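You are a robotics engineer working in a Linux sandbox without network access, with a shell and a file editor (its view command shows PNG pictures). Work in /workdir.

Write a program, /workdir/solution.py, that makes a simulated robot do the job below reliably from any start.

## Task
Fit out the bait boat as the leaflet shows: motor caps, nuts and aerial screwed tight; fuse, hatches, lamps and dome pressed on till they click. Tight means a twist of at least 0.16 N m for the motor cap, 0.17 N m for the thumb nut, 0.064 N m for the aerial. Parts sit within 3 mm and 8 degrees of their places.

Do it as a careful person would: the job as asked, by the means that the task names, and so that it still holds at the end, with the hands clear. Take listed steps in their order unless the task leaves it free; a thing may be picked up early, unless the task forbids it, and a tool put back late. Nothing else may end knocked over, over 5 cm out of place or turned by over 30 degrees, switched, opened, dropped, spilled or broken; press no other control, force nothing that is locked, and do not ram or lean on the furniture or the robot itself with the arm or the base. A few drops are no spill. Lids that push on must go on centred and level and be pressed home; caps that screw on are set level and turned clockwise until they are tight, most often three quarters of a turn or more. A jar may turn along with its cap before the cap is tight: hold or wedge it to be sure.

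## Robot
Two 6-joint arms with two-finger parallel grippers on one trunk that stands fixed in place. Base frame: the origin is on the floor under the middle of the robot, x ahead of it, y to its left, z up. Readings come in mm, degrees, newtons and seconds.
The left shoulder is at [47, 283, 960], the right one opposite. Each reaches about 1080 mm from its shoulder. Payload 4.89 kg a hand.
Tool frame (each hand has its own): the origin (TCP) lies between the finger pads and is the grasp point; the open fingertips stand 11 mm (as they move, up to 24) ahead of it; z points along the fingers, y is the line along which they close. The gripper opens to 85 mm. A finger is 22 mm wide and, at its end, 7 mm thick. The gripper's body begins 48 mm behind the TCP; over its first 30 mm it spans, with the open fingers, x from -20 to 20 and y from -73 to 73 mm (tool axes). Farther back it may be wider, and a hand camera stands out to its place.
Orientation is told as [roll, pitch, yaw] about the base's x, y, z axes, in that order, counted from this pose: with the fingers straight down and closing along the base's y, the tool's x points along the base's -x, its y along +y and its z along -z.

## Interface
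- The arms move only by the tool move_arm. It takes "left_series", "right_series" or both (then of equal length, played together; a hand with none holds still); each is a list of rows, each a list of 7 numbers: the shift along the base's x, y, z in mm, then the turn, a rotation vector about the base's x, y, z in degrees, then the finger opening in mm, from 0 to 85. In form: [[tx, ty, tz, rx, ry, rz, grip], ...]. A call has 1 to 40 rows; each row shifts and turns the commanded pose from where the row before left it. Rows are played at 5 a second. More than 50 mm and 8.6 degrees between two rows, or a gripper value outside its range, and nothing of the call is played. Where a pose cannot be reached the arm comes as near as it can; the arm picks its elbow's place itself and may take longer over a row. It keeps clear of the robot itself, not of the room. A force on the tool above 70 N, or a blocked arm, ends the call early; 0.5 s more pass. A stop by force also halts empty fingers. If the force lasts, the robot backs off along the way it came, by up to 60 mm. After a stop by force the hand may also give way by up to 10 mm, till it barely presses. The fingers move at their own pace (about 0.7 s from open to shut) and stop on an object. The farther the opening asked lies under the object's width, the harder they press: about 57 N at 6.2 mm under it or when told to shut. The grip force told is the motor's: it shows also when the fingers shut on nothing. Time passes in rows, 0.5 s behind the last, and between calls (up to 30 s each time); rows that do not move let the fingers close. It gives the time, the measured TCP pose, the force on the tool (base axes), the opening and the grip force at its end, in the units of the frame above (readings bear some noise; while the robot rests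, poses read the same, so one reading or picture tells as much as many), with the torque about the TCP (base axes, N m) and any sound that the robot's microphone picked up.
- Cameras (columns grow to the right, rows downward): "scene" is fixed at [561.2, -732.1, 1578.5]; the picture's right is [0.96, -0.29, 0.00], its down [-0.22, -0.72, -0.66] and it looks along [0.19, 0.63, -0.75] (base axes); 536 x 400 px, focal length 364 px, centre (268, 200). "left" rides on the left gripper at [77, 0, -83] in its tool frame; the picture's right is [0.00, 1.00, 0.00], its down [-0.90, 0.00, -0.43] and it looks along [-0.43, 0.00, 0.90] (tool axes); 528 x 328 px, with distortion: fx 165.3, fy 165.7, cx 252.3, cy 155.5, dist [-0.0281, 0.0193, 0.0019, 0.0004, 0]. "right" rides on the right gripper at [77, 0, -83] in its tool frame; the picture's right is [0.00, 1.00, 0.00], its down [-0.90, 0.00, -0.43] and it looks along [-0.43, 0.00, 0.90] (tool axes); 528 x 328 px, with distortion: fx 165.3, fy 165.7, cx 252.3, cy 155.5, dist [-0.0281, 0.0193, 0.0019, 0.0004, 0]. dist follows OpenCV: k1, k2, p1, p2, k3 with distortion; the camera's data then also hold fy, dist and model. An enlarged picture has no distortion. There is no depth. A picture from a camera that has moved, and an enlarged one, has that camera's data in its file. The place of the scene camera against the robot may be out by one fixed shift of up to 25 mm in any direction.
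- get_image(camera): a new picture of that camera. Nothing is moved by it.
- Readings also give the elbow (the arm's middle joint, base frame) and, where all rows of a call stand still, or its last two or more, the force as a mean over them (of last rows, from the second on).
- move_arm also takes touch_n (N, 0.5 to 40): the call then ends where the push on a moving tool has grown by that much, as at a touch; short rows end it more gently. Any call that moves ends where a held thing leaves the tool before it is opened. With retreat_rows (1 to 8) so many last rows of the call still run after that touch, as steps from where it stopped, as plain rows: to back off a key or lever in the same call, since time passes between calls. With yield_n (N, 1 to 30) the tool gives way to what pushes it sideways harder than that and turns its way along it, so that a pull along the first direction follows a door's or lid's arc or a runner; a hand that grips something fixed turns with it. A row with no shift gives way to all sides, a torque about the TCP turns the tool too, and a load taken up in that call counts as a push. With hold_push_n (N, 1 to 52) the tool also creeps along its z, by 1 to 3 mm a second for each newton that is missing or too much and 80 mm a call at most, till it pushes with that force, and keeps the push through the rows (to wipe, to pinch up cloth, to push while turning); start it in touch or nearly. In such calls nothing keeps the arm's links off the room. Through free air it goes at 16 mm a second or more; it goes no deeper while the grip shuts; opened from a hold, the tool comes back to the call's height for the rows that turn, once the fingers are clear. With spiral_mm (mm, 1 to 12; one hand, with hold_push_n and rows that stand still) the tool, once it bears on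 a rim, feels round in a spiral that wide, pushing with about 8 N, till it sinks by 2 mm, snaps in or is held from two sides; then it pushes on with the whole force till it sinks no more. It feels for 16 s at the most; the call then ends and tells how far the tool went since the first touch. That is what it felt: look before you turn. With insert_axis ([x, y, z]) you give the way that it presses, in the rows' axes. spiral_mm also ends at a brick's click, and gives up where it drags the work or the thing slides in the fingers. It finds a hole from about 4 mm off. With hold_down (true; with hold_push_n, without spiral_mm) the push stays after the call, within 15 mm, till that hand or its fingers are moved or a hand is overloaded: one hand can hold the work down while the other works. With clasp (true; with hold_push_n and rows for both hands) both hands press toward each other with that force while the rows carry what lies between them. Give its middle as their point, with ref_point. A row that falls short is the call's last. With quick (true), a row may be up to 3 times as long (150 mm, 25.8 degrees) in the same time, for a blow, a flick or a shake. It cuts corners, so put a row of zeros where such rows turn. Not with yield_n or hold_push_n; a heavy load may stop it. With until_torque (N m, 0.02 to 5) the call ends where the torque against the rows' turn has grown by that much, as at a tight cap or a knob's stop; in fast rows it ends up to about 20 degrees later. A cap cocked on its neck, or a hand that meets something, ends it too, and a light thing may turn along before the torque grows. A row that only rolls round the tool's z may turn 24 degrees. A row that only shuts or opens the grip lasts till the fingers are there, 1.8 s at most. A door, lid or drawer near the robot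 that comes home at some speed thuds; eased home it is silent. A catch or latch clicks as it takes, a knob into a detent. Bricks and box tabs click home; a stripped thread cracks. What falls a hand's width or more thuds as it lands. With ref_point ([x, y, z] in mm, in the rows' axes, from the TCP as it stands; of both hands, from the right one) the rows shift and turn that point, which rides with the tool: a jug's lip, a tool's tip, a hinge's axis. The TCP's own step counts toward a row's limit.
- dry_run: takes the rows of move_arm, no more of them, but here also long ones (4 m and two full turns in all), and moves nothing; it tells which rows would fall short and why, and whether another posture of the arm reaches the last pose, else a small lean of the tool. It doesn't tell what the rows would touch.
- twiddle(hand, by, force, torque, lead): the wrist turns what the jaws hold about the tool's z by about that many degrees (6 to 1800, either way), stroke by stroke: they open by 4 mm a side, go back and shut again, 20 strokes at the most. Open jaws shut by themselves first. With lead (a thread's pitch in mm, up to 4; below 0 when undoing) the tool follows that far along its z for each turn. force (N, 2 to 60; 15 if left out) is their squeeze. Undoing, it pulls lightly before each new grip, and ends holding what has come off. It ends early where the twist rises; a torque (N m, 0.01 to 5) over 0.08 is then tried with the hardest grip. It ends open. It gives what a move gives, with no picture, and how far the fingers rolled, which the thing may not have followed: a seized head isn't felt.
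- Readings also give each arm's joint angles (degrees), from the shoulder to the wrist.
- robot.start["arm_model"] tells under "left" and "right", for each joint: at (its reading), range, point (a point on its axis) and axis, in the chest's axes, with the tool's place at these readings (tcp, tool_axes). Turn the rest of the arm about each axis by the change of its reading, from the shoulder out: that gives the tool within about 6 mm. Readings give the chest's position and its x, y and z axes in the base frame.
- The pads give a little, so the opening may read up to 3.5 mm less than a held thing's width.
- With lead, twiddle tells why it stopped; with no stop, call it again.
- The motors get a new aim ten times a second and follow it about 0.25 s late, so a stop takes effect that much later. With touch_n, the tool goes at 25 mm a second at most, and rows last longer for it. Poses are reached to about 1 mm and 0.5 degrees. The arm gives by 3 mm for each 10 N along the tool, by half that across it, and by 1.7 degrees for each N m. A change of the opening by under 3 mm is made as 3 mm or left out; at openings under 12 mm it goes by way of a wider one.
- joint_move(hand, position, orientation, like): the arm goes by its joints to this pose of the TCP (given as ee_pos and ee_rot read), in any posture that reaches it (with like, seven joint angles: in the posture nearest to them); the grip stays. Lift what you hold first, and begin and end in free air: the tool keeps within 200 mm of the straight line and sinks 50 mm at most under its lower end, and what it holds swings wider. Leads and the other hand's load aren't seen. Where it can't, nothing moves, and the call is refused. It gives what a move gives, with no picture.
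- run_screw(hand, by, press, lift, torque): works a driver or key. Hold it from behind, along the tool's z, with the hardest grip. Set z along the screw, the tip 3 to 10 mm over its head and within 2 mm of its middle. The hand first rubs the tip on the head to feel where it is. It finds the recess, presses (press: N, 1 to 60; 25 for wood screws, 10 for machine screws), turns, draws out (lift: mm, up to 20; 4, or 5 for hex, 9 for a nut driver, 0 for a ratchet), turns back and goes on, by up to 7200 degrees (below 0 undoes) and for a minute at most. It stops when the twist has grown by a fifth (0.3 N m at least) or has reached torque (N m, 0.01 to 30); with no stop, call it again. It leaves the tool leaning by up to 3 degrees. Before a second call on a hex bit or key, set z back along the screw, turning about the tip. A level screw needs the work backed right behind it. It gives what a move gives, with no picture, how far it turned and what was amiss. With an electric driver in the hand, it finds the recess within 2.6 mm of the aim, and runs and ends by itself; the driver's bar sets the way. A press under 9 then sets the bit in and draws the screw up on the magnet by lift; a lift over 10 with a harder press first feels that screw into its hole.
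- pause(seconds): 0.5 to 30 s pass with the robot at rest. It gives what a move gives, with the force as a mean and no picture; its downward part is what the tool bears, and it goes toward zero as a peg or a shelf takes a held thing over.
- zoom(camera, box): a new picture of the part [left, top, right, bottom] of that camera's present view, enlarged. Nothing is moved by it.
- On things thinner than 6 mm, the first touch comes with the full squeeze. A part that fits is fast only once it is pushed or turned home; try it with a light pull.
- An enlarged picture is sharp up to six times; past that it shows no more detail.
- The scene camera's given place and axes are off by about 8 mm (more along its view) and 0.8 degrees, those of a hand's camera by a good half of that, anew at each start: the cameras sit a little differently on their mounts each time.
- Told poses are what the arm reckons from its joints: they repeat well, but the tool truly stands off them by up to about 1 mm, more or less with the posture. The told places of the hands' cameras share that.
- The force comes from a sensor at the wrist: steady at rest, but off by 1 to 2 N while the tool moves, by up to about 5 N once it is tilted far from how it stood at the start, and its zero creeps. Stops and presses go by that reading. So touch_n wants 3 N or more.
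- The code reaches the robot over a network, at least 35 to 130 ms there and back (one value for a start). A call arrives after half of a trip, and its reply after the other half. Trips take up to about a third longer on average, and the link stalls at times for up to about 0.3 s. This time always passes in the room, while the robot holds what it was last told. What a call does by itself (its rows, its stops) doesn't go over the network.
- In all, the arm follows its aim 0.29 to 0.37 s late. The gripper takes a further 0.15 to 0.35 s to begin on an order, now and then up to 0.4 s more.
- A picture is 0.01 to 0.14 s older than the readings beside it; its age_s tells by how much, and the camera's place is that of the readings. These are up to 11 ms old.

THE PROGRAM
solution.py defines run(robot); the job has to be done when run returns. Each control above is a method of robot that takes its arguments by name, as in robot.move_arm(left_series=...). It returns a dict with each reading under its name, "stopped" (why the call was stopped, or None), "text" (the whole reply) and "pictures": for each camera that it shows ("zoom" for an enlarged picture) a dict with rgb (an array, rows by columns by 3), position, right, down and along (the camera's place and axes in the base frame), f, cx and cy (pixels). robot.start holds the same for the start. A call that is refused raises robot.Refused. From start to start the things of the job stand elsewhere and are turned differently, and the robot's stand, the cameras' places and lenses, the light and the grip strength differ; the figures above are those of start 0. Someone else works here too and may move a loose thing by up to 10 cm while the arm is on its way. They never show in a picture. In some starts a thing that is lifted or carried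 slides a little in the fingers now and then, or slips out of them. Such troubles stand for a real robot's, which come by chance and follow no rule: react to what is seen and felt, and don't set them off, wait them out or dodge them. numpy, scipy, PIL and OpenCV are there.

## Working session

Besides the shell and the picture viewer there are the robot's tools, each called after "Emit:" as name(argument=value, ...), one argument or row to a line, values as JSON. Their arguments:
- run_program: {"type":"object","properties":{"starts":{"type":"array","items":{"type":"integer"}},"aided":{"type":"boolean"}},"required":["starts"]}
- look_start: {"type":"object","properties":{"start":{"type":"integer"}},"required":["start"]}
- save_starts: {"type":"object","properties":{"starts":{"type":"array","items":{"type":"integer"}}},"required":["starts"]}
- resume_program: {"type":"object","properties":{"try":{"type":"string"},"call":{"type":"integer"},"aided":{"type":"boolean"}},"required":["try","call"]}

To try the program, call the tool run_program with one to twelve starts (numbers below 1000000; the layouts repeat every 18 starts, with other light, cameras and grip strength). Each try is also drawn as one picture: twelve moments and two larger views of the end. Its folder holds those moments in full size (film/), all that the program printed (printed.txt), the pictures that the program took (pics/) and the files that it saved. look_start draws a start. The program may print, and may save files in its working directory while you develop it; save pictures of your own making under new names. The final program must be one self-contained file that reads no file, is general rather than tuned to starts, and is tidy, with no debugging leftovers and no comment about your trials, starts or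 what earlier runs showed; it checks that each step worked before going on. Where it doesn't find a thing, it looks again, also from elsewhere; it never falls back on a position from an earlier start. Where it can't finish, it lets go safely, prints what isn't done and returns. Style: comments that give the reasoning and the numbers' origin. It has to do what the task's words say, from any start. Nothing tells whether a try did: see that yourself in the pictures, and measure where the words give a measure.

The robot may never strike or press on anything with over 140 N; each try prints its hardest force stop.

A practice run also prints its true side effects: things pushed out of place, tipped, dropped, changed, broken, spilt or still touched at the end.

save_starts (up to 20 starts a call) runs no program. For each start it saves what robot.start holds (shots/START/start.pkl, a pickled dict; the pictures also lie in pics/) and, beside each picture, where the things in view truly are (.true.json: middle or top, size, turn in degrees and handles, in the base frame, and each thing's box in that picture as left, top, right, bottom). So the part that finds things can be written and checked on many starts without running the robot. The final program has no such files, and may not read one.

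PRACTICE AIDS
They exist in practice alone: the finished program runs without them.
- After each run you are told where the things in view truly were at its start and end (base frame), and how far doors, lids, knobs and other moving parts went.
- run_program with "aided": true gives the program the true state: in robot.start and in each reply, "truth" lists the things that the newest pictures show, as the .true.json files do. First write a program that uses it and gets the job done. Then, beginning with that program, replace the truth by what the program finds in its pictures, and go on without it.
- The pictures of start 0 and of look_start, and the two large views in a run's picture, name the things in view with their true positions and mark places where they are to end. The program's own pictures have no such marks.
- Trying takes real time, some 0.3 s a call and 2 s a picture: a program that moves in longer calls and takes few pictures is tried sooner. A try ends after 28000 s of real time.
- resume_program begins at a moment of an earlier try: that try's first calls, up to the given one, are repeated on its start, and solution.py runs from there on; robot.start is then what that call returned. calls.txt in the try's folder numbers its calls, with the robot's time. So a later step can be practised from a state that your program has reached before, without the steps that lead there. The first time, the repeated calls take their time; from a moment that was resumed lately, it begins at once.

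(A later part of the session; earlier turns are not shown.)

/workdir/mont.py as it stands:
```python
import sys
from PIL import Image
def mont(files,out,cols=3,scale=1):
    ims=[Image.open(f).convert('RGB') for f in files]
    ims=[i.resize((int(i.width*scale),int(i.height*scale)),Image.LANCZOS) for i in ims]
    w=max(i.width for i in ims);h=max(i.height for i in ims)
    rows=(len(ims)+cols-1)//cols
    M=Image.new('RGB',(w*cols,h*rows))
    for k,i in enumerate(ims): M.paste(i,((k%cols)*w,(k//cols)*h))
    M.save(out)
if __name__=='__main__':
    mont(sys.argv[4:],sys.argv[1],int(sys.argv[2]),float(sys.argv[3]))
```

Emit:
run_program(
  starts=[1,10,18,3],
)

```text
start 1: the program ran to its end; ended at 53 s after 43 calls; force stops 0; side effects: none; picture: runs/007_start1/film.png
truly, at the start (base frame, mm): drive motor middle [721.0, 270.0, 767.0], turned -104.0 degrees; battery pack middle [649.0, 253.0, 766.0], turned -93.0 degrees; drive motor middle [531.0, 382.0, 767.0], turned 22.0 degrees; battery pack middle [746.0, 425.0, 766.0], turned -7.0 degrees; receiver middle [729.0, -510.0, 756.0], turned 142.0 degrees; bait hopper middle [531.0, -231.0, 768.0], turned 90.0 degrees; carry handle middle [503.0, 40.0, 777.0], turned -89.0 degrees; motor cap middle [539.0, 260.0, 754.0], turned -109.0 degrees; battery hatch middle [904.0, 288.0, 752.0], turned -103.0 degrees; thumb nut middle [946.0, -285.0, 745.0], turned 78.0 degrees; motor cap middle [608.0, 355.0, 754.0], turned 16.0 degrees; battery hatch middle [830.0, -342.0, 752.0], turned -120.0 degrees; thumb nut middle [559.0, 35.0, 745.0], turned 65.0 degrees; fuse middle [497.0, -342.0, 744.0], turned -8.0 degrees; bow hatch middle [719.0, -410.0, 753.0], turned -90.0 degrees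; red lamp middle [565.0, -114.0, 751.0], turned 99.0 degrees
truly, at the end (base frame, mm): drive motor middle [721.0, 270.0, 767.0], turned -104.0 degrees; battery pack middle [649.0, 253.0, 766.0], turned -93.0 degrees; drive motor middle [531.0, 382.0, 767.0], turned 22.0 degrees; battery pack middle [746.0, 425.0, 766.0], turned -7.0 degrees; receiver middle [729.0, -510.0, 756.0], turned 142.0 degrees; bait hopper middle [531.0, -231.0, 768.0], turned 90.0 degrees; carry handle middle [503.0, 40.0, 777.0], turned -89.0 degrees; motor cap middle [539.0, 260.0, 754.0], turned -109.0 degrees; battery hatch middle [904.0, 288.0, 752.0], turned -103.0 degrees; thumb nut middle [946.0, -285.0, 745.0], turned 78.0 degrees; motor cap middle [608.0, 355.0, 754.0], turned 16.0 degrees; battery hatch middle [830.0, -342.0, 752.0], turned -120.0 degrees; thumb nut middle [559.0, 35.0, 745.0], turned 65.0 degrees; fuse middle [497.0, -342.0, 744.0], turned -8.0 degrees; bow hatch middle [719.0, -410.0, 753.0], turned -90.0 degrees; red lamp middle [565.0, -114.0, 751.0], turned 99.0 degrees
, -4.6, 59.9] F [0.0, -0.8, -0.4] T [0.09, -0.01, 0.0] w 85.2 0.1 | None 21.3
pause left [762.0, -3.7, 1104.4] [-0.2, -4.6, 59.9] F [-0.2, -0.7, -0.3] T [0.08, -0.04, 0.0] w 85.2 0.1 | None 22.4
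[0, 0, 0] left [762.0, -3.7, 1104.4] [-0.2, -4.6, 59.9] F [-0.1, -0.7, -0.3] T [0.08, -0.02, -0.01] w 85.2 0.2 | None 23.4
[0.5, 0, 0] left [763.5, -3.9, 1104.6] [-0.2, -4.6, 59.9] F [0.1, -0.4, -0.8] T [0.05, 0.0, 0.01] w 85.2 0.1 | None 24.4
[0.5, 0, 0] left [763.2, -4.2, 1104.7] [-0.2, -4.6, 59.9] F [0.3, -0.4, -0.7] T [0.04, 0.02, 0.01] w 85.2 0.0 | None 25.4
[0, 1, 0] left [763.4, -2.8, 1104.8] [-0.2, -4.6, 59.9] F [-0.5, -0.4, -0.8] T [0.06, -0.08, 0.01] w 85.2 0.0 | None 26.4
[0, 0, -2] left [763.2, -2.6, 1102.7] [-0.2, -4.6, 59.9] F [-0.1, -0.5, -0.7] T [0.07, -0.03, 0.01] w 85.2 0.1 | None 27.4
[0, 0, 0] left [763.3, -2.6, 1102.8] [-0.2, -4.6, 59.9] F [0.0, -0.9, -0.6] T [0.12, -0.01, 0.01] w 85.2 0.1 | None 28.4
[0, 0, -20] left [762.9, -3.3, 1083.0] [-0.2, -4.6, 59.9] F [0.3, -0.2, 0.3] T [0.03, 0.04, 0.01] w 85.2 0.0 | None 29.4
[0, 0, 0] left [763.1, -3.0, 1082.3] [-0.2, -4.6, 59.9] F [-0.2, -0.4, 0.0] T [0.05, -0.02, 0.01] w 85.2 0.0 | None 30.4
[0, 0, 0.3] left [763.2, -3.0, 1082.3] [-0.2, -4.6, 60.4] F [-0.2, 0.0, -0.1] T [-0.01, -0.04, 0.01] w 85.2 0.1 | None 31.4
[0, 0.3, 0] left [763.2, -3.0, 1082.2] [-0.2, -4.6, 60.4] F [0.0, -0.1, -0.1] T [0.0, -0.01, 0.0] w 85.2 0.1 | None 32.4
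[1, 0, 0] left [763.3, -3.2, 1082.3] [0.6, -5.1, 60.3] F [-0.2, -0.6, -0.1] T [0.07, -0.03, 0.01] w 85.2 0.0 | None 33.4
go  [ 480  420 1100] 7.9s left [479.5, 419.9, 1100.2] [-0.2, -0.6, -0.3] F [0.3, -0.3, -0.3] T [0.05, 0.05, -0.01] w 85.2 0.1 | None 35.9
go  [ 690 -330 1120] 8.4s right [690.0, -331.5, 1120.3] [0.1, 9.7, 0.0] F [0.2, 0.6, -0.2] T [-0.08, 0.05, 0.02] w 85.2 0.1 | None 38.6
go  [ 780 -330 1100] 6.8s right [780.1, -329.6, 1099.5] [0.0, -14.5, -0.1] F [-0.4, -0.8, -0.1] T [0.11, -0.07, 0.03] w 85.2 0.2 | None 41.9
unreachable right_c0
go right_c1 [ 712.5   58.2 1063.6] 13.4s right [712.3, 59.0, 1063.9] [0.0, 15.3, 140.0] F [0.1, -0.4, -0.9] T [0.05, -0.03, 0.0] w 85.2 0.1 | None 46.3
go right_c2 [ 723.5   10.  1120.6] 12.9s right [724.4, 9.5, 1120.2] [-0.1, -9.7, 0.3] F [-0.7, -0.1, -0.6] T [0.02, -0.1, -0.02] w 85.2 0.0 | None 50.8
unreachable right_c3
unreachable right_c4
go  [ 480 -420 1100] 6.7s right [479.2, -420.0, 1099.5] [0.1, -0.1, 0.1] F [0.0, 0.4, -0.7] T [-0.04, 0.02, 0.0] w 85.2 0.2 | None 53.0
wall end 1798449209.9450798 185.17140674591064

start 10: the program ran to its end; ended at 53 s after 43 calls; force stops 0; side effects: none; picture: runs/007_start10/film.png
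truly, at the start (base frame, mm): drive motor middle [670.0, 502.0, 767.0], turned -58.0 degrees; battery pack middle [826.0, 588.0, 766.0], turned 159.0 degrees; drive motor middle [671.0, 377.0, 767.0], turned 136.0 degrees; battery pack middle [982.0, 264.0, 766.0], turned -2.0 degrees; receiver middle [994.0, -58.0, 756.0], turned 56.0 degrees; bait hopper middle [643.0, -87.0, 768.0], turned -83.0 degrees; carry handle middle [654.0, 162.0, 777.0], turned -98.0 degrees; motor cap middle [753.0, 431.0, 754.0], turned -7.0 degrees; battery hatch middle [949.0, 498.0, 752.0], turned 39.0 degrees; thumb nut middle [710.0, -482.0, 745.0], turned 144.0 degrees; motor cap middle [824.0, 382.0, 754.0], turned -13.0 degrees; battery hatch middle [913.0, -380.0, 752.0], turned 106.0 degrees; thumb nut middle [629.0, -194.0, 745.0], turned -164.0 degrees; fuse middle [694.0, -407.0, 744.0], turned 20.0 degrees; bow hatch middle [724.0, -289.0, 753.0], turned -110.0 degrees; red lamp middle [842.0, -257.0, 751.0], turned -165.0 degrees
truly, at the end (base frame, mm): drive motor middle [670.0, 502.0, 767.0], turned -58.0 degrees; battery pack middle [826.0, 588.0, 766.0], turned 159.0 degrees; drive motor middle [671.0, 377.0, 767.0], turned 136.0 degrees; battery pack middle [982.0, 264.0, 766.0], turned -2.0 degrees; receiver middle [994.0, -58.0, 756.0], turned 56.0 degrees; bait hopper middle [643.0, -87.0, 768.0], turned -83.0 degrees; carry handle middle [654.0, 162.0, 777.0], turned -98.0 degrees; motor cap middle [753.0, 431.0, 754.0], turned -7.0 degrees; battery hatch middle [949.0, 498.0, 752.0], turned 39.0 degrees; thumb nut middle [710.0, -482.0, 745.0], turned 144.0 degrees; motor cap middle [824.0, 382.0, 754.0], turned -13.0 degrees; battery hatch middle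 [913.0, -380.0, 752.0], turned 106.0 degrees; thumb nut middle [629.0, -194.0, 745.0], turned -164.0 degrees; fuse middle [694.0, -407.0, 744.0], turned 20.0 degrees; bow hatch middle [724.0, -289.0, 753.0], turned -110.0 degrees; red lamp middle [842.0, -257.0, 751.0], turned -165.0 degrees
.1, -4.4, 60.4] F [-0.4, -0.3, 0.4] T [0.03, -0.05, -0.04] w 85.1 0.0 | None 21.8
pause left [760.9, -3.5, 1104.3] [-0.1, -4.4, 60.4] F [-0.2, -0.3, 0.9] T [0.02, -0.01, -0.02] w 85.1 0.2 | None 22.9
[0, 0, 0] left [760.9, -3.5, 1104.3] [-0.1, -4.4, 60.4] F [-0.1, 0.1, 0.5] T [-0.04, -0.01, -0.03] w 85.1 0.0 | None 23.9
[0.5, 0, 0] left [761.6, -2.9, 1104.6] [-0.1, -4.4, 60.4] F [0.2, -0.1, 0.7] T [0.0, 0.02, -0.03] w 85.1 0.0 | None 25.0
[0.5, 0, 0] left [762.4, -3.9, 1104.4] [-0.1, -4.4, 60.4] F [-0.5, -0.9, 0.4] T [0.11, -0.09, -0.02] w 85.1 0.1 | None 26.0
[0, 1, 0] left [762.7, -2.4, 1104.4] [-0.1, -4.4, 60.4] F [-0.6, -0.2, 0.9] T [0.02, -0.09, -0.03] w 85.1 0.1 | None 27.2
[0, 0, -2] left [762.4, -2.4, 1102.2] [-0.1, -4.4, 60.4] F [0.2, 0.0, 0.8] T [-0.01, 0.02, -0.01] w 85.1 0.1 | None 28.2
[0, 0, 0] left [762.5, -2.4, 1102.3] [-0.1, -4.4, 60.4] F [0.2, -0.1, 0.9] T [0.0, 0.02, -0.01] w 85.1 0.0 | None 29.3
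[0, 0, -20] left [762.3, -2.6, 1082.3] [-0.1, -4.4, 60.4] F [-0.5, -0.1, 1.0] T [-0.01, -0.07, 0.01] w 85.1 0.1 | None 30.3
[0, 0, 0] left [762.5, -2.4, 1081.9] [-0.1, -4.4, 60.4] F [-0.1, -0.1, 0.6] T [0.02, -0.03, -0.01] w 85.1 0.0 | None 31.4
[0, 0, 0.3] left [762.5, -2.4, 1081.9] [-0.1, -4.4, 60.4] F [-0.4, -0.5, 1.0] T [0.06, -0.07, 0.0] w 85.1 0.1 | None 32.4
[0, 0.3, 0] left [762.5, -2.4, 1081.9] [-0.1, -4.4, 60.4] F [-0.5, -0.3, 0.8] T [0.03, -0.09, -0.01] w 85.1 0.0 | None 33.5
[1, 0, 0] left [762.6, -2.6, 1081.8] [0.8, -4.8, 60.3] F [-0.5, -0.2, 0.8] T [0.02, -0.08, -0.01] w 85.1 0.1 | None 34.5
go  [ 480  420 1100] 7.6s left [479.4, 419.1, 1100.7] [-0.2, -0.4, 0.1] F [0.1, -0.9, 0.7] T [0.13, -0.01, 0.01] w 85.1 0.0 | None 37.1
go  [ 690 -330 1120] 6.3s right [690.0, -330.4, 1119.7] [0.0, 10.0, -0.1] F [0.0, 0.0, 0.3] T [0.0, 0.0, 0.01] w 85.1 0.1 | None 39.0
go  [ 780 -330 1100] 4.4s right [779.6, -329.9, 1100.9] [0.0, -14.6, -0.1] F [-0.5, -1.2, 0.6] T [0.16, -0.06, 0.03] w 85.1 0.0 | None 41.5
unreachable right_c0
go right_c1 [ 712.5   58.2 1063.6] 12.5s right [713.6, 57.4, 1063.0] [0.0, 15.1, 140.2] F [-0.1, -1.2, 0.7] T [0.2, 0.0, 0.03] w 85.1 0.0 | None 46.0
go right_c2 [ 723.5   10.  1120.6] 13.8s right [723.2, 10.0, 1120.0] [0.0, -9.6, -0.1] F [0.0, -0.5, 0.1] T [0.08, 0.01, -0.01] w 85.1 0.1 | None 50.4
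unreachable right_c3
unreachable right_c4
go  [ 480 -420 1100] 5.7s right [480.1, -419.8, 1100.4] [0.3, 0.0, -0.2] F [0.7, 0.5, 0.1] T [-0.08, 0.11, -0.02] w 85.1 0.0 | None 52.6
wall end 1798449197.1679666 174.67050862312317

start 18: the program ran to its end; ended at 53 s after 43 calls; force stops 0; side effects: none; picture: runs/007_start18/film.png
truly, at the start (base frame, mm): drive motor middle [648.0, 285.0, 767.0], turned -141.0 degrees; battery pack middle [773.0, 342.0, 766.0], turned 41.0 degrees; drive motor middle [873.0, 338.0, 767.0], turned 73.0 degrees; battery pack middle [798.0, 479.0, 766.0], turned -175.0 degrees; receiver middle [795.0, -440.0, 756.0], turned 87.0 degrees; bait hopper middle [637.0, -117.0, 768.0], turned 55.0 degrees; carry handle middle [643.0, 102.0, 777.0], turned -94.0 degrees; motor cap middle [698.0, 462.0, 754.0], turned 157.0 degrees; battery hatch middle [977.0, 375.0, 752.0], turned -163.0 degrees; thumb nut middle [695.0, -16.0, 745.0], turned -101.0 degrees; motor cap middle [626.0, 376.0, 754.0], turned -66.0 degrees; battery hatch middle [872.0, -344.0, 752.0], turned -14.0 degrees; thumb nut middle [667.0, -208.0, 745.0], turned 82.0 degrees; fuse middle [596.0, -241.0, 744.0], turned -172.0 degrees; bow hatch middle [896.0, -485.0, 753.0], turned 100.0 degrees; red lamp middle [984.0, -188.0, 751.0], turned -146.0 degrees
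truly, at the end (base frame, mm): drive motor middle [648.0, 285.0, 767.0], turned -141.0 degrees; battery pack middle [773.0, 342.0, 766.0], turned 41.0 degrees; drive motor middle [873.0, 338.0, 767.0], turned 73.0 degrees; battery pack middle [798.0, 479.0, 766.0], turned -175.0 degrees; receiver middle [795.0, -440.0, 756.0], turned 87.0 degrees; bait hopper middle [637.0, -117.0, 768.0], turned 55.0 degrees; carry handle middle [643.0, 102.0, 777.0], turned -94.0 degrees; motor cap middle [698.0, 462.0, 754.0], turned 157.0 degrees; battery hatch middle [977.0, 375.0, 752.0], turned -163.0 degrees; thumb nut middle [695.0, -16.0, 745.0], turned -101.0 degrees; motor cap middle [626.0, 376.0, 754.0], turned -66.0 degrees; battery hatch middle [872.0, -344.0, 752.0], turned -14.0 degrees; thumb nut middle [667.0, -208.0, 745.0], turned 82.0 degrees; fuse middle [596.0, -241.0, 744.0], turned -172.0 degrees; bow hatch middle [896.0, -485.0, 753.0], turned 100.0 degrees; red lamp middle [984.0, -188.0, 751.0], turned -146.0 degrees
ft [762.1, -4.6, 1103.4] [0.0, -4.6, 59.7] F [-0.2, 1.0, 0.4] T [-0.16, -0.04, 0.0] w 85.2 0.1 | None 21.4
pause left [762.1, -4.6, 1103.4] [0.0, -4.6, 59.7] F [-0.2, 1.1, 0.3] T [-0.17, -0.03, 0.01] w 85.2 0.0 | None 22.6
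[0, 0, 0] left [762.2, -4.6, 1103.4] [0.0, -4.6, 59.7] F [-0.1, 1.0, 0.4] T [-0.15, -0.02, 0.0] w 85.2 0.1 | None 23.5
[0.5, 0, 0] left [762.2, -4.6, 1103.4] [0.0, -4.6, 59.7] F [-0.3, 1.0, 0.5] T [-0.15, -0.04, 0.0] w 85.2 0.1 | None 24.5
[0.5, 0, 0] left [763.0, -5.0, 1103.4] [-0.1, -4.6, 59.7] F [-0.7, 0.6, 0.5] T [-0.09, -0.11, 0.01] w 85.2 0.0 | None 25.5
[0, 1, 0] left [763.5, -4.0, 1103.5] [0.0, -4.5, 59.7] F [-0.6, 0.3, 0.2] T [-0.06, -0.09, 0.0] w 85.2 0.0 | None 26.4
[0, 0, -2] left [763.6, -4.1, 1101.5] [0.0, -4.6, 59.7] F [-0.2, 0.6, 0.2] T [-0.1, -0.03, 0.01] w 85.2 0.1 | None 27.4
[0, 0, 0] left [763.6, -4.1, 1101.5] [0.0, -4.6, 59.7] F [-0.2, 0.7, 0.4] T [-0.11, -0.03, 0.02] w 85.2 0.1 | None 28.4
[0, 0, -20] left [762.7, -3.6, 1081.3] [0.0, -4.6, 59.7] F [0.0, 0.6, 0.7] T [-0.09, -0.01, 0.01] w 85.2 0.0 | None 29.3
[0, 0, 0] left [762.7, -3.6, 1081.4] [0.0, -4.6, 59.7] F [0.2, 0.5, 0.8] T [-0.07, 0.02, 0.01] w 85.2 0.0 | None 30.3
[0, 0, 0.3] left [762.7, -3.6, 1081.4] [0.0, -4.6, 60.3] F [-0.1, 0.9, 0.6] T [-0.13, -0.02, 0.01] w 85.2 0.1 | None 31.2
[0, 0.3, 0] left [762.7, -3.6, 1081.8] [0.4, -4.5, 60.2] F [-0.3, 0.2, 0.8] T [-0.03, -0.04, 0.0] w 85.2 0.1 | None 32.2
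[1, 0, 0] left [763.0, -4.3, 1081.1] [1.0, -5.2, 60.1] F [0.0, 0.9, 0.8] T [-0.14, 0.0, 0.0] w 85.2 0.0 | None 33.1
go  [ 480  420 1100] 8.3s left [479.6, 419.9, 1100.2] [-0.2, -0.4, -0.2] F [0.1, 0.1, 0.1] T [-0.01, 0.01, 0.0] w 85.2 0.1 | None 35.7
go  [ 690 -330 1120] 9.6s right [689.4, -330.4, 1120.2] [0.1, 9.7, -0.1] F [0.6, -0.6, 0.5] T [0.08, 0.06, -0.02] w 85.2 0.1 | None 38.3
go  [ 780 -330 1100] 6.9s right [781.0, -329.9, 1099.9] [0.0, -14.5, -0.1] F [0.1, -0.2, -0.4] T [0.03, 0.0, 0.03] w 85.2 0.0 | None 41.6
unreachable right_c0
go right_c1 [ 712.5   58.2 1063.6] 11.8s right [712.4, 58.6, 1063.6] [0.3, 15.3, 140.2] F [0.5, -0.5, -0.2] T [0.09, 0.04, 0.01] w 85.2 0.1 | None 46.0
go right_c2 [ 723.5   10.  1120.6] 12.5s right [724.5, 9.0, 1122.0] [-0.4, -9.7, 0.2] F [0.6, -0.3, -0.6] T [0.06, 0.06, 0.0] w 85.2 0.2 | None 50.4
unreachable right_c3
unreachable right_c4
go  [ 480 -420 1100] 8.8s right [480.4, -419.8, 1100.4] [0.1, 0.0, 0.1] F [-0.3, -0.7, -0.9] T [0.11, -0.04, 0.01] w 85.2 0.0 | None 53.3
wall end 1798449194.014613 176.8548765182495

start 3: the program ran to its end; ended at 49 s after 43 calls; force stops 0; side effects: none; picture: runs/007_start3/film.png
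truly, at the start (base frame, mm): drive motor middle [844.0, 305.0, 767.0], turned 141.0 degrees; battery pack middle [1018.0, 231.0, 766.0], turned 165.0 degrees; drive motor middle [947.0, 69.0, 767.0], turned 29.0 degrees; battery pack middle [731.0, 281.0, 766.0], turned -169.0 degrees; receiver middle [714.0, -289.0, 756.0], turned -128.0 degrees; bait hopper middle [583.0, -191.0, 768.0], turned -76.0 degrees; carry handle middle [586.0, 17.0, 777.0], turned -94.0 degrees; motor cap middle [660.0, 536.0, 754.0], turned -114.0 degrees; battery hatch middle [627.0, 345.0, 752.0], turned 106.0 degrees; thumb nut middle [531.0, 21.0, 745.0], turned 3.0 degrees; motor cap middle [544.0, 408.0, 754.0], turned -15.0 degrees; battery hatch middle [829.0, -419.0, 752.0], turned 93.0 degrees; thumb nut middle [662.0, -204.0, 745.0], turned -143.0 degrees; fuse middle [557.0, -325.0, 744.0], turned -69.0 degrees; bow hatch middle [724.0, -380.0, 753.0], turned 102.0 degrees; red lamp middle [766.0, -527.0, 751.0], turned 80.0 degrees
truly, at the end (base frame, mm): drive motor middle [844.0, 305.0, 767.0], turned 141.0 degrees; battery pack middle [1018.0, 231.0, 766.0], turned 165.0 degrees; drive motor middle [947.0, 69.0, 767.0], turned 29.0 degrees; battery pack middle [731.0, 281.0, 766.0], turned -169.0 degrees; receiver middle [714.0, -289.0, 756.0], turned -128.0 degrees; bait hopper middle [583.0, -191.0, 768.0], turned -76.0 degrees; carry handle middle [586.0, 17.0, 777.0], turned -94.0 degrees; motor cap middle [660.0, 536.0, 754.0], turned -114.0 degrees; battery hatch middle [627.0, 345.0, 752.0], turned 106.0 degrees; thumb nut middle [531.0, 21.0, 745.0], turned 3.0 degrees; motor cap middle [544.0, 408.0, 754.0], turned -15.0 degrees; battery hatch middle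 [829.0, -419.0, 752.0], turned 93.0 degrees; thumb nut middle [662.0, -204.0, 745.0], turned -143.0 degrees; fuse middle [557.0, -325.0, 744.0], turned -69.0 degrees; bow hatch middle [724.0, -380.0, 753.0], turned 102.0 degrees; red lamp middle [766.0, -527.0, 751.0], turned 80.0 degrees
2, -4.3, 59.7] F [0.1, 0.3, -0.1] T [-0.04, 0.01, -0.02] w 85.0 0.0 | None 20.0
pause left [760.7, -4.0, 1104.2] [0.2, -4.3, 59.7] F [0.0, 0.3, -0.2] T [-0.04, 0.0, -0.02] w 85.0 0.0 | None 21.1
[0, 0, 0] left [760.7, -4.1, 1104.2] [0.2, -4.3, 59.7] F [0.1, 0.0, -0.1] T [0.0, 0.0, -0.02] w 85.0 0.0 | None 21.9
[0.5, 0, 0] left [761.6, -4.5, 1104.1] [0.2, -4.3, 59.7] F [-0.1, -0.1, 0.0] T [0.01, -0.02, -0.02] w 85.0 0.1 | None 22.8
[0.5, 0, 0] left [761.6, -4.4, 1104.0] [0.2, -4.3, 59.7] F [-0.1, 0.1, 0.0] T [-0.02, -0.03, -0.02] w 85.0 0.1 | None 23.6
[0, 1, 0] left [761.9, -3.4, 1104.0] [0.2, -4.3, 59.7] F [-0.4, 0.0, -0.4] T [-0.02, -0.06, -0.03] w 85.0 0.1 | None 24.5
[0, 0, -2] left [762.0, -3.5, 1102.2] [0.2, -4.3, 59.7] F [-0.3, -0.4, 0.3] T [0.05, -0.05, -0.02] w 85.0 0.0 | None 25.3
[0, 0, 0] left [762.0, -3.5, 1102.2] [0.2, -4.3, 59.7] F [-0.2, -0.5, 0.4] T [0.05, -0.03, -0.03] w 85.0 0.0 | None 26.2
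[0, 0, -20] left [761.7, -3.1, 1081.9] [0.3, -4.3, 59.7] F [-0.1, -0.4, 0.5] T [0.07, -0.01, -0.01] w 85.0 0.0 | None 27.0
[0, 0, 0] left [761.7, -3.1, 1082.1] [0.2, -4.3, 59.7] F [-0.1, -0.2, 0.5] T [0.03, -0.01, -0.01] w 85.0 0.0 | None 27.9
[0, 0, 0.3] left [761.7, -3.1, 1082.1] [0.2, -4.3, 60.2] F [0.2, -0.2, 0.3] T [0.03, 0.02, -0.03] w 85.0 0.1 | None 28.7
[0, 0.3, 0] left [761.7, -3.1, 1082.1] [0.2, -4.3, 60.2] F [0.1, -0.1, 0.2] T [0.01, 0.01, -0.02] w 85.0 0.1 | None 29.6
[1, 0, 0] left [761.7, -3.2, 1082.3] [0.8, -4.7, 60.2] F [-0.2, 0.5, 0.2] T [-0.05, -0.04, -0.05] w 85.0 0.1 | None 30.4
go  [ 480  420 1100] 8.5s left [479.7, 419.4, 1099.4] [-0.1, -0.5, 0.0] F [0.3, -0.3, -0.2] T [0.05, 0.05, -0.03] w 85.0 0.1 | None 32.9
go  [ 690 -330 1120] 8.7s right [689.7, -331.7, 1121.1] [-0.2, 9.9, -0.1] F [0.3, -0.3, 0.0] T [0.05, 0.04, -0.01] w 85.0 0.1 | None 35.4
go  [ 780 -330 1100] 6.7s right [780.5, -328.8, 1099.0] [0.2, -14.9, 0.0] F [-0.5, 0.0, -0.4] T [-0.01, -0.09, 0.0] w 85.0 0.1 | None 38.2
unreachable right_c0
go right_c1 [ 712.5   58.2 1063.6] 11.6s right [712.7, 59.3, 1062.9] [0.2, 15.7, 140.2] F [-0.3, -0.3, -1.1] T [-0.01, -0.06, 0.01] w 85.0 0.1 | None 42.4
go right_c2 [ 723.5   10.  1120.6] 12.7s right [723.1, 9.9, 1120.9] [-0.3, -9.8, -0.3] F [0.0, 0.3, -0.6] T [-0.06, -0.01, -0.02] w 85.0 0.0 | None 46.6
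unreachable right_c3
unreachable right_c4
go  [ 480 -420 1100] 8.1s right [480.2, -420.4, 1101.1] [0.2, 0.2, 0.0] F [-0.1, 0.2, -0.6] T [-0.04, -0.01, -0.01] w 85.0 0.1 | None 49.3
wall end 1798449192.9429424 172.5314393043518
```

```bash
cd /workdir; grep wall runs/*/printed.txt; cat runs/*_start18/printed.txt
```

```text
runs/007_start1/printed.txt:wall start 1798449024.7736733
runs/007_start1/printed.txt:wall end 1798449209.9450798 185.17140674591064
runs/007_start10/printed.txt:wall start 1798449022.4974585
runs/007_start10/printed.txt:wall end 1798449197.1679666 174.67050862312317
runs/007_start18/printed.txt:wall start 1798449017.1597366
runs/007_start18/printed.txt:wall end 1798449194.014613 176.8548765182495
runs/007_start3/printed.txt:wall start 1798449020.411503
runs/007_start3/printed.txt:wall end 1798449192.9429424 172.5314393043518
wall start 1798449017.1597366
go  [ 480 -420 1100] 6.2s right [480.1, -419.6, 1099.9] [0.2, -0.1, -0.1] F [-0.8, -0.2, 0.2] T [0.04, -0.11, 0.0] w 85.2 0.0 | None 1.7
go  [ 690  330 1120] 5.4s left [689.8, 331.5, 1120.9] [0.0, 10.0, 0.0] F [0.6, 0.4, -1.0] T [-0.06, 0.1, 0.0] w 85.2 0.0 | None 3.7
go  [ 780  330 1100] 4.4s left [780.2, 329.6, 1099.5] [-0.1, -14.6, 0.0] F [-0.8, 0.0, 0.3] T [-0.02, -0.12, 0.01] w 85.2 0.0 | None 6.1
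go left_c0 [ 771.3    2.5 1104.7] 7.4s left [771.1, 1.7, 1104.3] [0.1, 0.0, -80.1] F [-0.2, 0.7, -0.3] T [-0.11, -0.02, 0.0] w 85.2 0.0 | None 9.1
go left_c1 [ 712.5  -38.2 1063.6] 6.9s left [712.5, -37.5, 1063.4] [0.0, 15.6, -140.0] F [-0.4, 0.9, 0.9] T [-0.13, -0.04, 0.0] w 85.2 0.0 | None 11.7
go left_c2 [ 723.5   10.  1120.6] 10.7s left [723.0, 10.2, 1121.8] [-0.2, -9.4, 0.2] F [-0.1, -0.1, 0.6] T [0.01, -0.02, 0.01] w 85.2 0.1 | None 16.1
go left_c3 [ 762.    -3.8 1104.4] 7.6s left [762.2, -4.6, 1103.7] [-0.1, -4.6, 59.8] F [-0.2, 1.1, 0.5] T [-0.16, -0.04, 0.0] w 85.2 0.1 | None 19.0
unreachable left_c4
pause left [762.1, -4.6, 1103.4] [0.0, -4.6, 59.7] F [-0.2, 1.0, 0.4] T [-0.15, -0.03, 0.0] w 85.2 0.1 | None 20.3
pause left [762.1, -4.6, 1103.4] [0.0, -4.6, 59.7] F [-0.2, 1.0, 0.4] T [-0.16, -0.04, 0.0] w 85.2 0.1 | None 21.4
pause left [762.1, -4.6, 1103.4] [0.0, -4.6, 59.7] F [-0.2, 1.1, 0.3] T [-0.17, -0.03, 0.01] w 85.2 0.0 | None 22.6
[0, 0, 0] left [762.2, -4.6, 1103.4] [0.0, -4.6, 59.7] F [-0.1, 1.0, 0.4] T [-0.15, -0.02, 0.0] w 85.2 0.1 | None 23.5
[0.5, 0, 0] left [762.2, -4.6, 1103.4] [0.0, -4.6, 59.7] F [-0.3, 1.0, 0.5] T [-0.15, -0.04, 0.0] w 85.2 0.1 | None 24.5
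[0.5, 0, 0] left [763.0, -5.0, 1103.4] [-0.1, -4.6, 59.7] F [-0.7, 0.6, 0.5] T [-0.09, -0.11, 0.01] w 85.2 0.0 | None 25.5
[0, 1, 0] left [763.5, -4.0, 1103.5] [0.0, -4.5, 59.7] F [-0.6, 0.3, 0.2] T [-0.06, -0.09, 0.0] w 85.2 0.0 | None 26.4
[0, 0, -2] left [763.6, -4.1, 1101.5] [0.0, -4.6, 59.7] F [-0.2, 0.6, 0.2] T [-0.1, -0.03, 0.01] w 85.2 0.1 | None 27.4
[0, 0, 0] left [763.6, -4.1, 1101.5] [0.0, -4.6, 59.7] F [-0.2, 0.7, 0.4] T [-0.11, -0.03, 0.02] w 85.2 0.1 | None 28.4
[0, 0, -20] left [762.7, -3.6, 1081.3] [0.0, -4.6, 59.7] F [0.0, 0.6, 0.7] T [-0.09, -0.01, 0.01] w 85.2 0.0 | None 29.3
[0, 0, 0] left [762.7, -3.6, 1081.4] [0.0, -4.6, 59.7] F [0.2, 0.5, 0.8] T [-0.07, 0.02, 0.01] w 85.2 0.0 | None 30.3
[0, 0, 0.3] left [762.7, -3.6, 1081.4] [0.0, -4.6, 60.3] F [-0.1, 0.9, 0.6] T [-0.13, -0.02, 0.01] w 85.2 0.1 | None 31.2
[0, 0.3, 0] left [762.7, -3.6, 1081.8] [0.4, -4.5, 60.2] F [-0.3, 0.2, 0.8] T [-0.03, -0.04, 0.0] w 85.2 0.1 | None 32.2
[1, 0, 0] left [763.0, -4.3, 1081.1] [1.0, -5.2, 60.1] F [0.0, 0.9, 0.8] T [-0.14, 0.0, 0.0] w 85.2 0.0 | None 33.1
go  [ 480  420 1100] 8.3s left [479.6, 419.9, 1100.2] [-0.2, -0.4, -0.2] F [0.1, 0.1, 0.1] T [-0.01, 0.01, 0.0] w 85.2 0.1 | None 35.7
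go  [ 690 -330 1120] 9.6s right [689.4, -330.4, 1120.2] [0.1, 9.7, -0.1] F [0.6, -0.6, 0.5] T [0.08, 0.06, -0.02] w 85.2 0.1 | None 38.3
go  [ 780 -330 1100] 6.9s right [781.0, -329.9, 1099.9] [0.0, -14.5, -0.1] F [0.1, -0.2, -0.4] T [0.03, 0.0, 0.03] w 85.2 0.0 | None 41.6
unreachable right_c0
go right_c1 [ 712.5   58.2 1063.6] 11.8s right [712.4, 58.6, 1063.6] [0.3, 15.3, 140.2] F [0.5, -0.5, -0.2] T [0.09, 0.04, 0.01] w 85.2 0.1 | None 46.0
go right_c2 [ 723.5   10.  1120.6] 12.5s right [724.5, 9.0, 1122.0] [-0.4, -9.7, 0.2] F [0.6, -0.3, -0.6] T [0.06, 0.06, 0.0] w 85.2 0.2 | None 50.4
unreachable right_c3
unreachable right_c4
go  [ 480 -420 1100] 8.8s right [480.4, -419.8, 1100.4] [0.1, 0.0, 0.1] F [-0.3, -0.7, -0.9] T [0.11, -0.04, 0.01] w 85.2 0.0 | None 53.3
wall end 1798449194.014613 176.8548765182495
```

```bash
cd /workdir; R=runs/007_start18; Q=runs/007_start10; python3 mont.py v/a.png 3 1 $R/left_{s0,s1,c0,c1,c2,c3,f0,f1,f2}.png $Q/right_{s0,s1,c1,f0,f1,f2}.png; python3 - <<'E'
import pickle,glob,numpy as np,sys
from kin import *
np.set_printoptions(precision=3,suppress=True,linewidth=150)
for r in ['007_start18','007_start10']:
  for f in sorted(glob.glob(f'runs/{r}/left*.pkl')):
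    d=pickle.load(open(f,'rb'));p=d['pic'];P,R=d['pose']
    C=np.array([p['right'],p['down'],p['along']]).T
    print(f[-12:],R.T@(p['position']-P),np.degrees(Rot.from_matrix(R.T@C).as_rotvec()),p['f'],p['cx'],p['cy'],p['age_s'])
E
```

```text
/left_c0.pkl [ 76.239  -0.453 -84.701] [-19.903 -20.136  88.354] 325.5 265.8 252.2 0.032
/left_c1.pkl [ 76.512   0.442 -84.642] [-20.035 -20.009  88.359] 299.7 264.7 241.7 0.044
/left_c2.pkl [ 76.672  -0.982 -84.251] [-19.867 -20.047  88.413] 345.1 264.8 253.2 0.043
/left_c3.pkl [ 77.191  -0.266 -84.262] [-19.948 -19.847  88.464] 325.8 264.8 248.3 0.035
/left_f0.pkl [ 77.445  -1.9   -83.318] [-20.005 -19.967  88.456] 982.5 493.5 -86.2 0.053
/left_f1.pkl [ 77.427  -2.1   -83.219] [-20.02  -19.969  88.454] 980.0 -259.8 -85.1 0.027
/left_f2.pkl [ 77.427  -2.1   -83.219] [-20.022 -19.975  88.451] 392.9 245.5 38.0 0.048
/left_s0.pkl [ 77.166  -0.9   -83.468] [-19.928 -19.969  88.455] 287.8 268.2 274.8 0.045
/left_s1.pkl [ 76.906  -1.147 -84.409] [-19.969 -19.992  88.362] 287.8 268.2 274.8 0.029
/left_c0.pkl [ 77.517  -0.168 -84.196] [-19.867 -20.147  88.347] 324.4 266.8 249.9 0.084
/left_c1.pkl [ 77.2    -0.709 -84.324] [-19.991 -20.093  88.362] 299.7 264.7 241.7 0.075
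/left_c2.pkl [ 77.264   0.671 -84.669] [-19.871 -19.95   88.377] 342.4 266.9 254.6 0.082
/left_c3.pkl [ 76.511   0.571 -84.319] [-20.026 -19.877  88.411] 326.8 266.7 247.5 0.074
/left_f0.pkl [ 76.979   0.741 -84.306] [-19.811 -20.018  88.335] 982.5 493.5 -86.2 0.07
/left_f1.pkl [ 76.863   0.841 -84.225] [-19.814 -20.031  88.326] 980.0 -259.8 -85.1 0.086
/left_f2.pkl [ 76.863   0.841 -84.225] [-19.82  -20.036  88.325] 392.9 245.5 38.0 0.092
/left_s0.pkl [ 77.094   0.541 -84.387] [-19.843 -19.987  88.349] 287.8 268.2 274.8 0.091
/left_s1.pkl [ 77.106   0.286 -83.983] [-20.018 -19.962  88.356] 287.8 268.2 274.8 0.086
```

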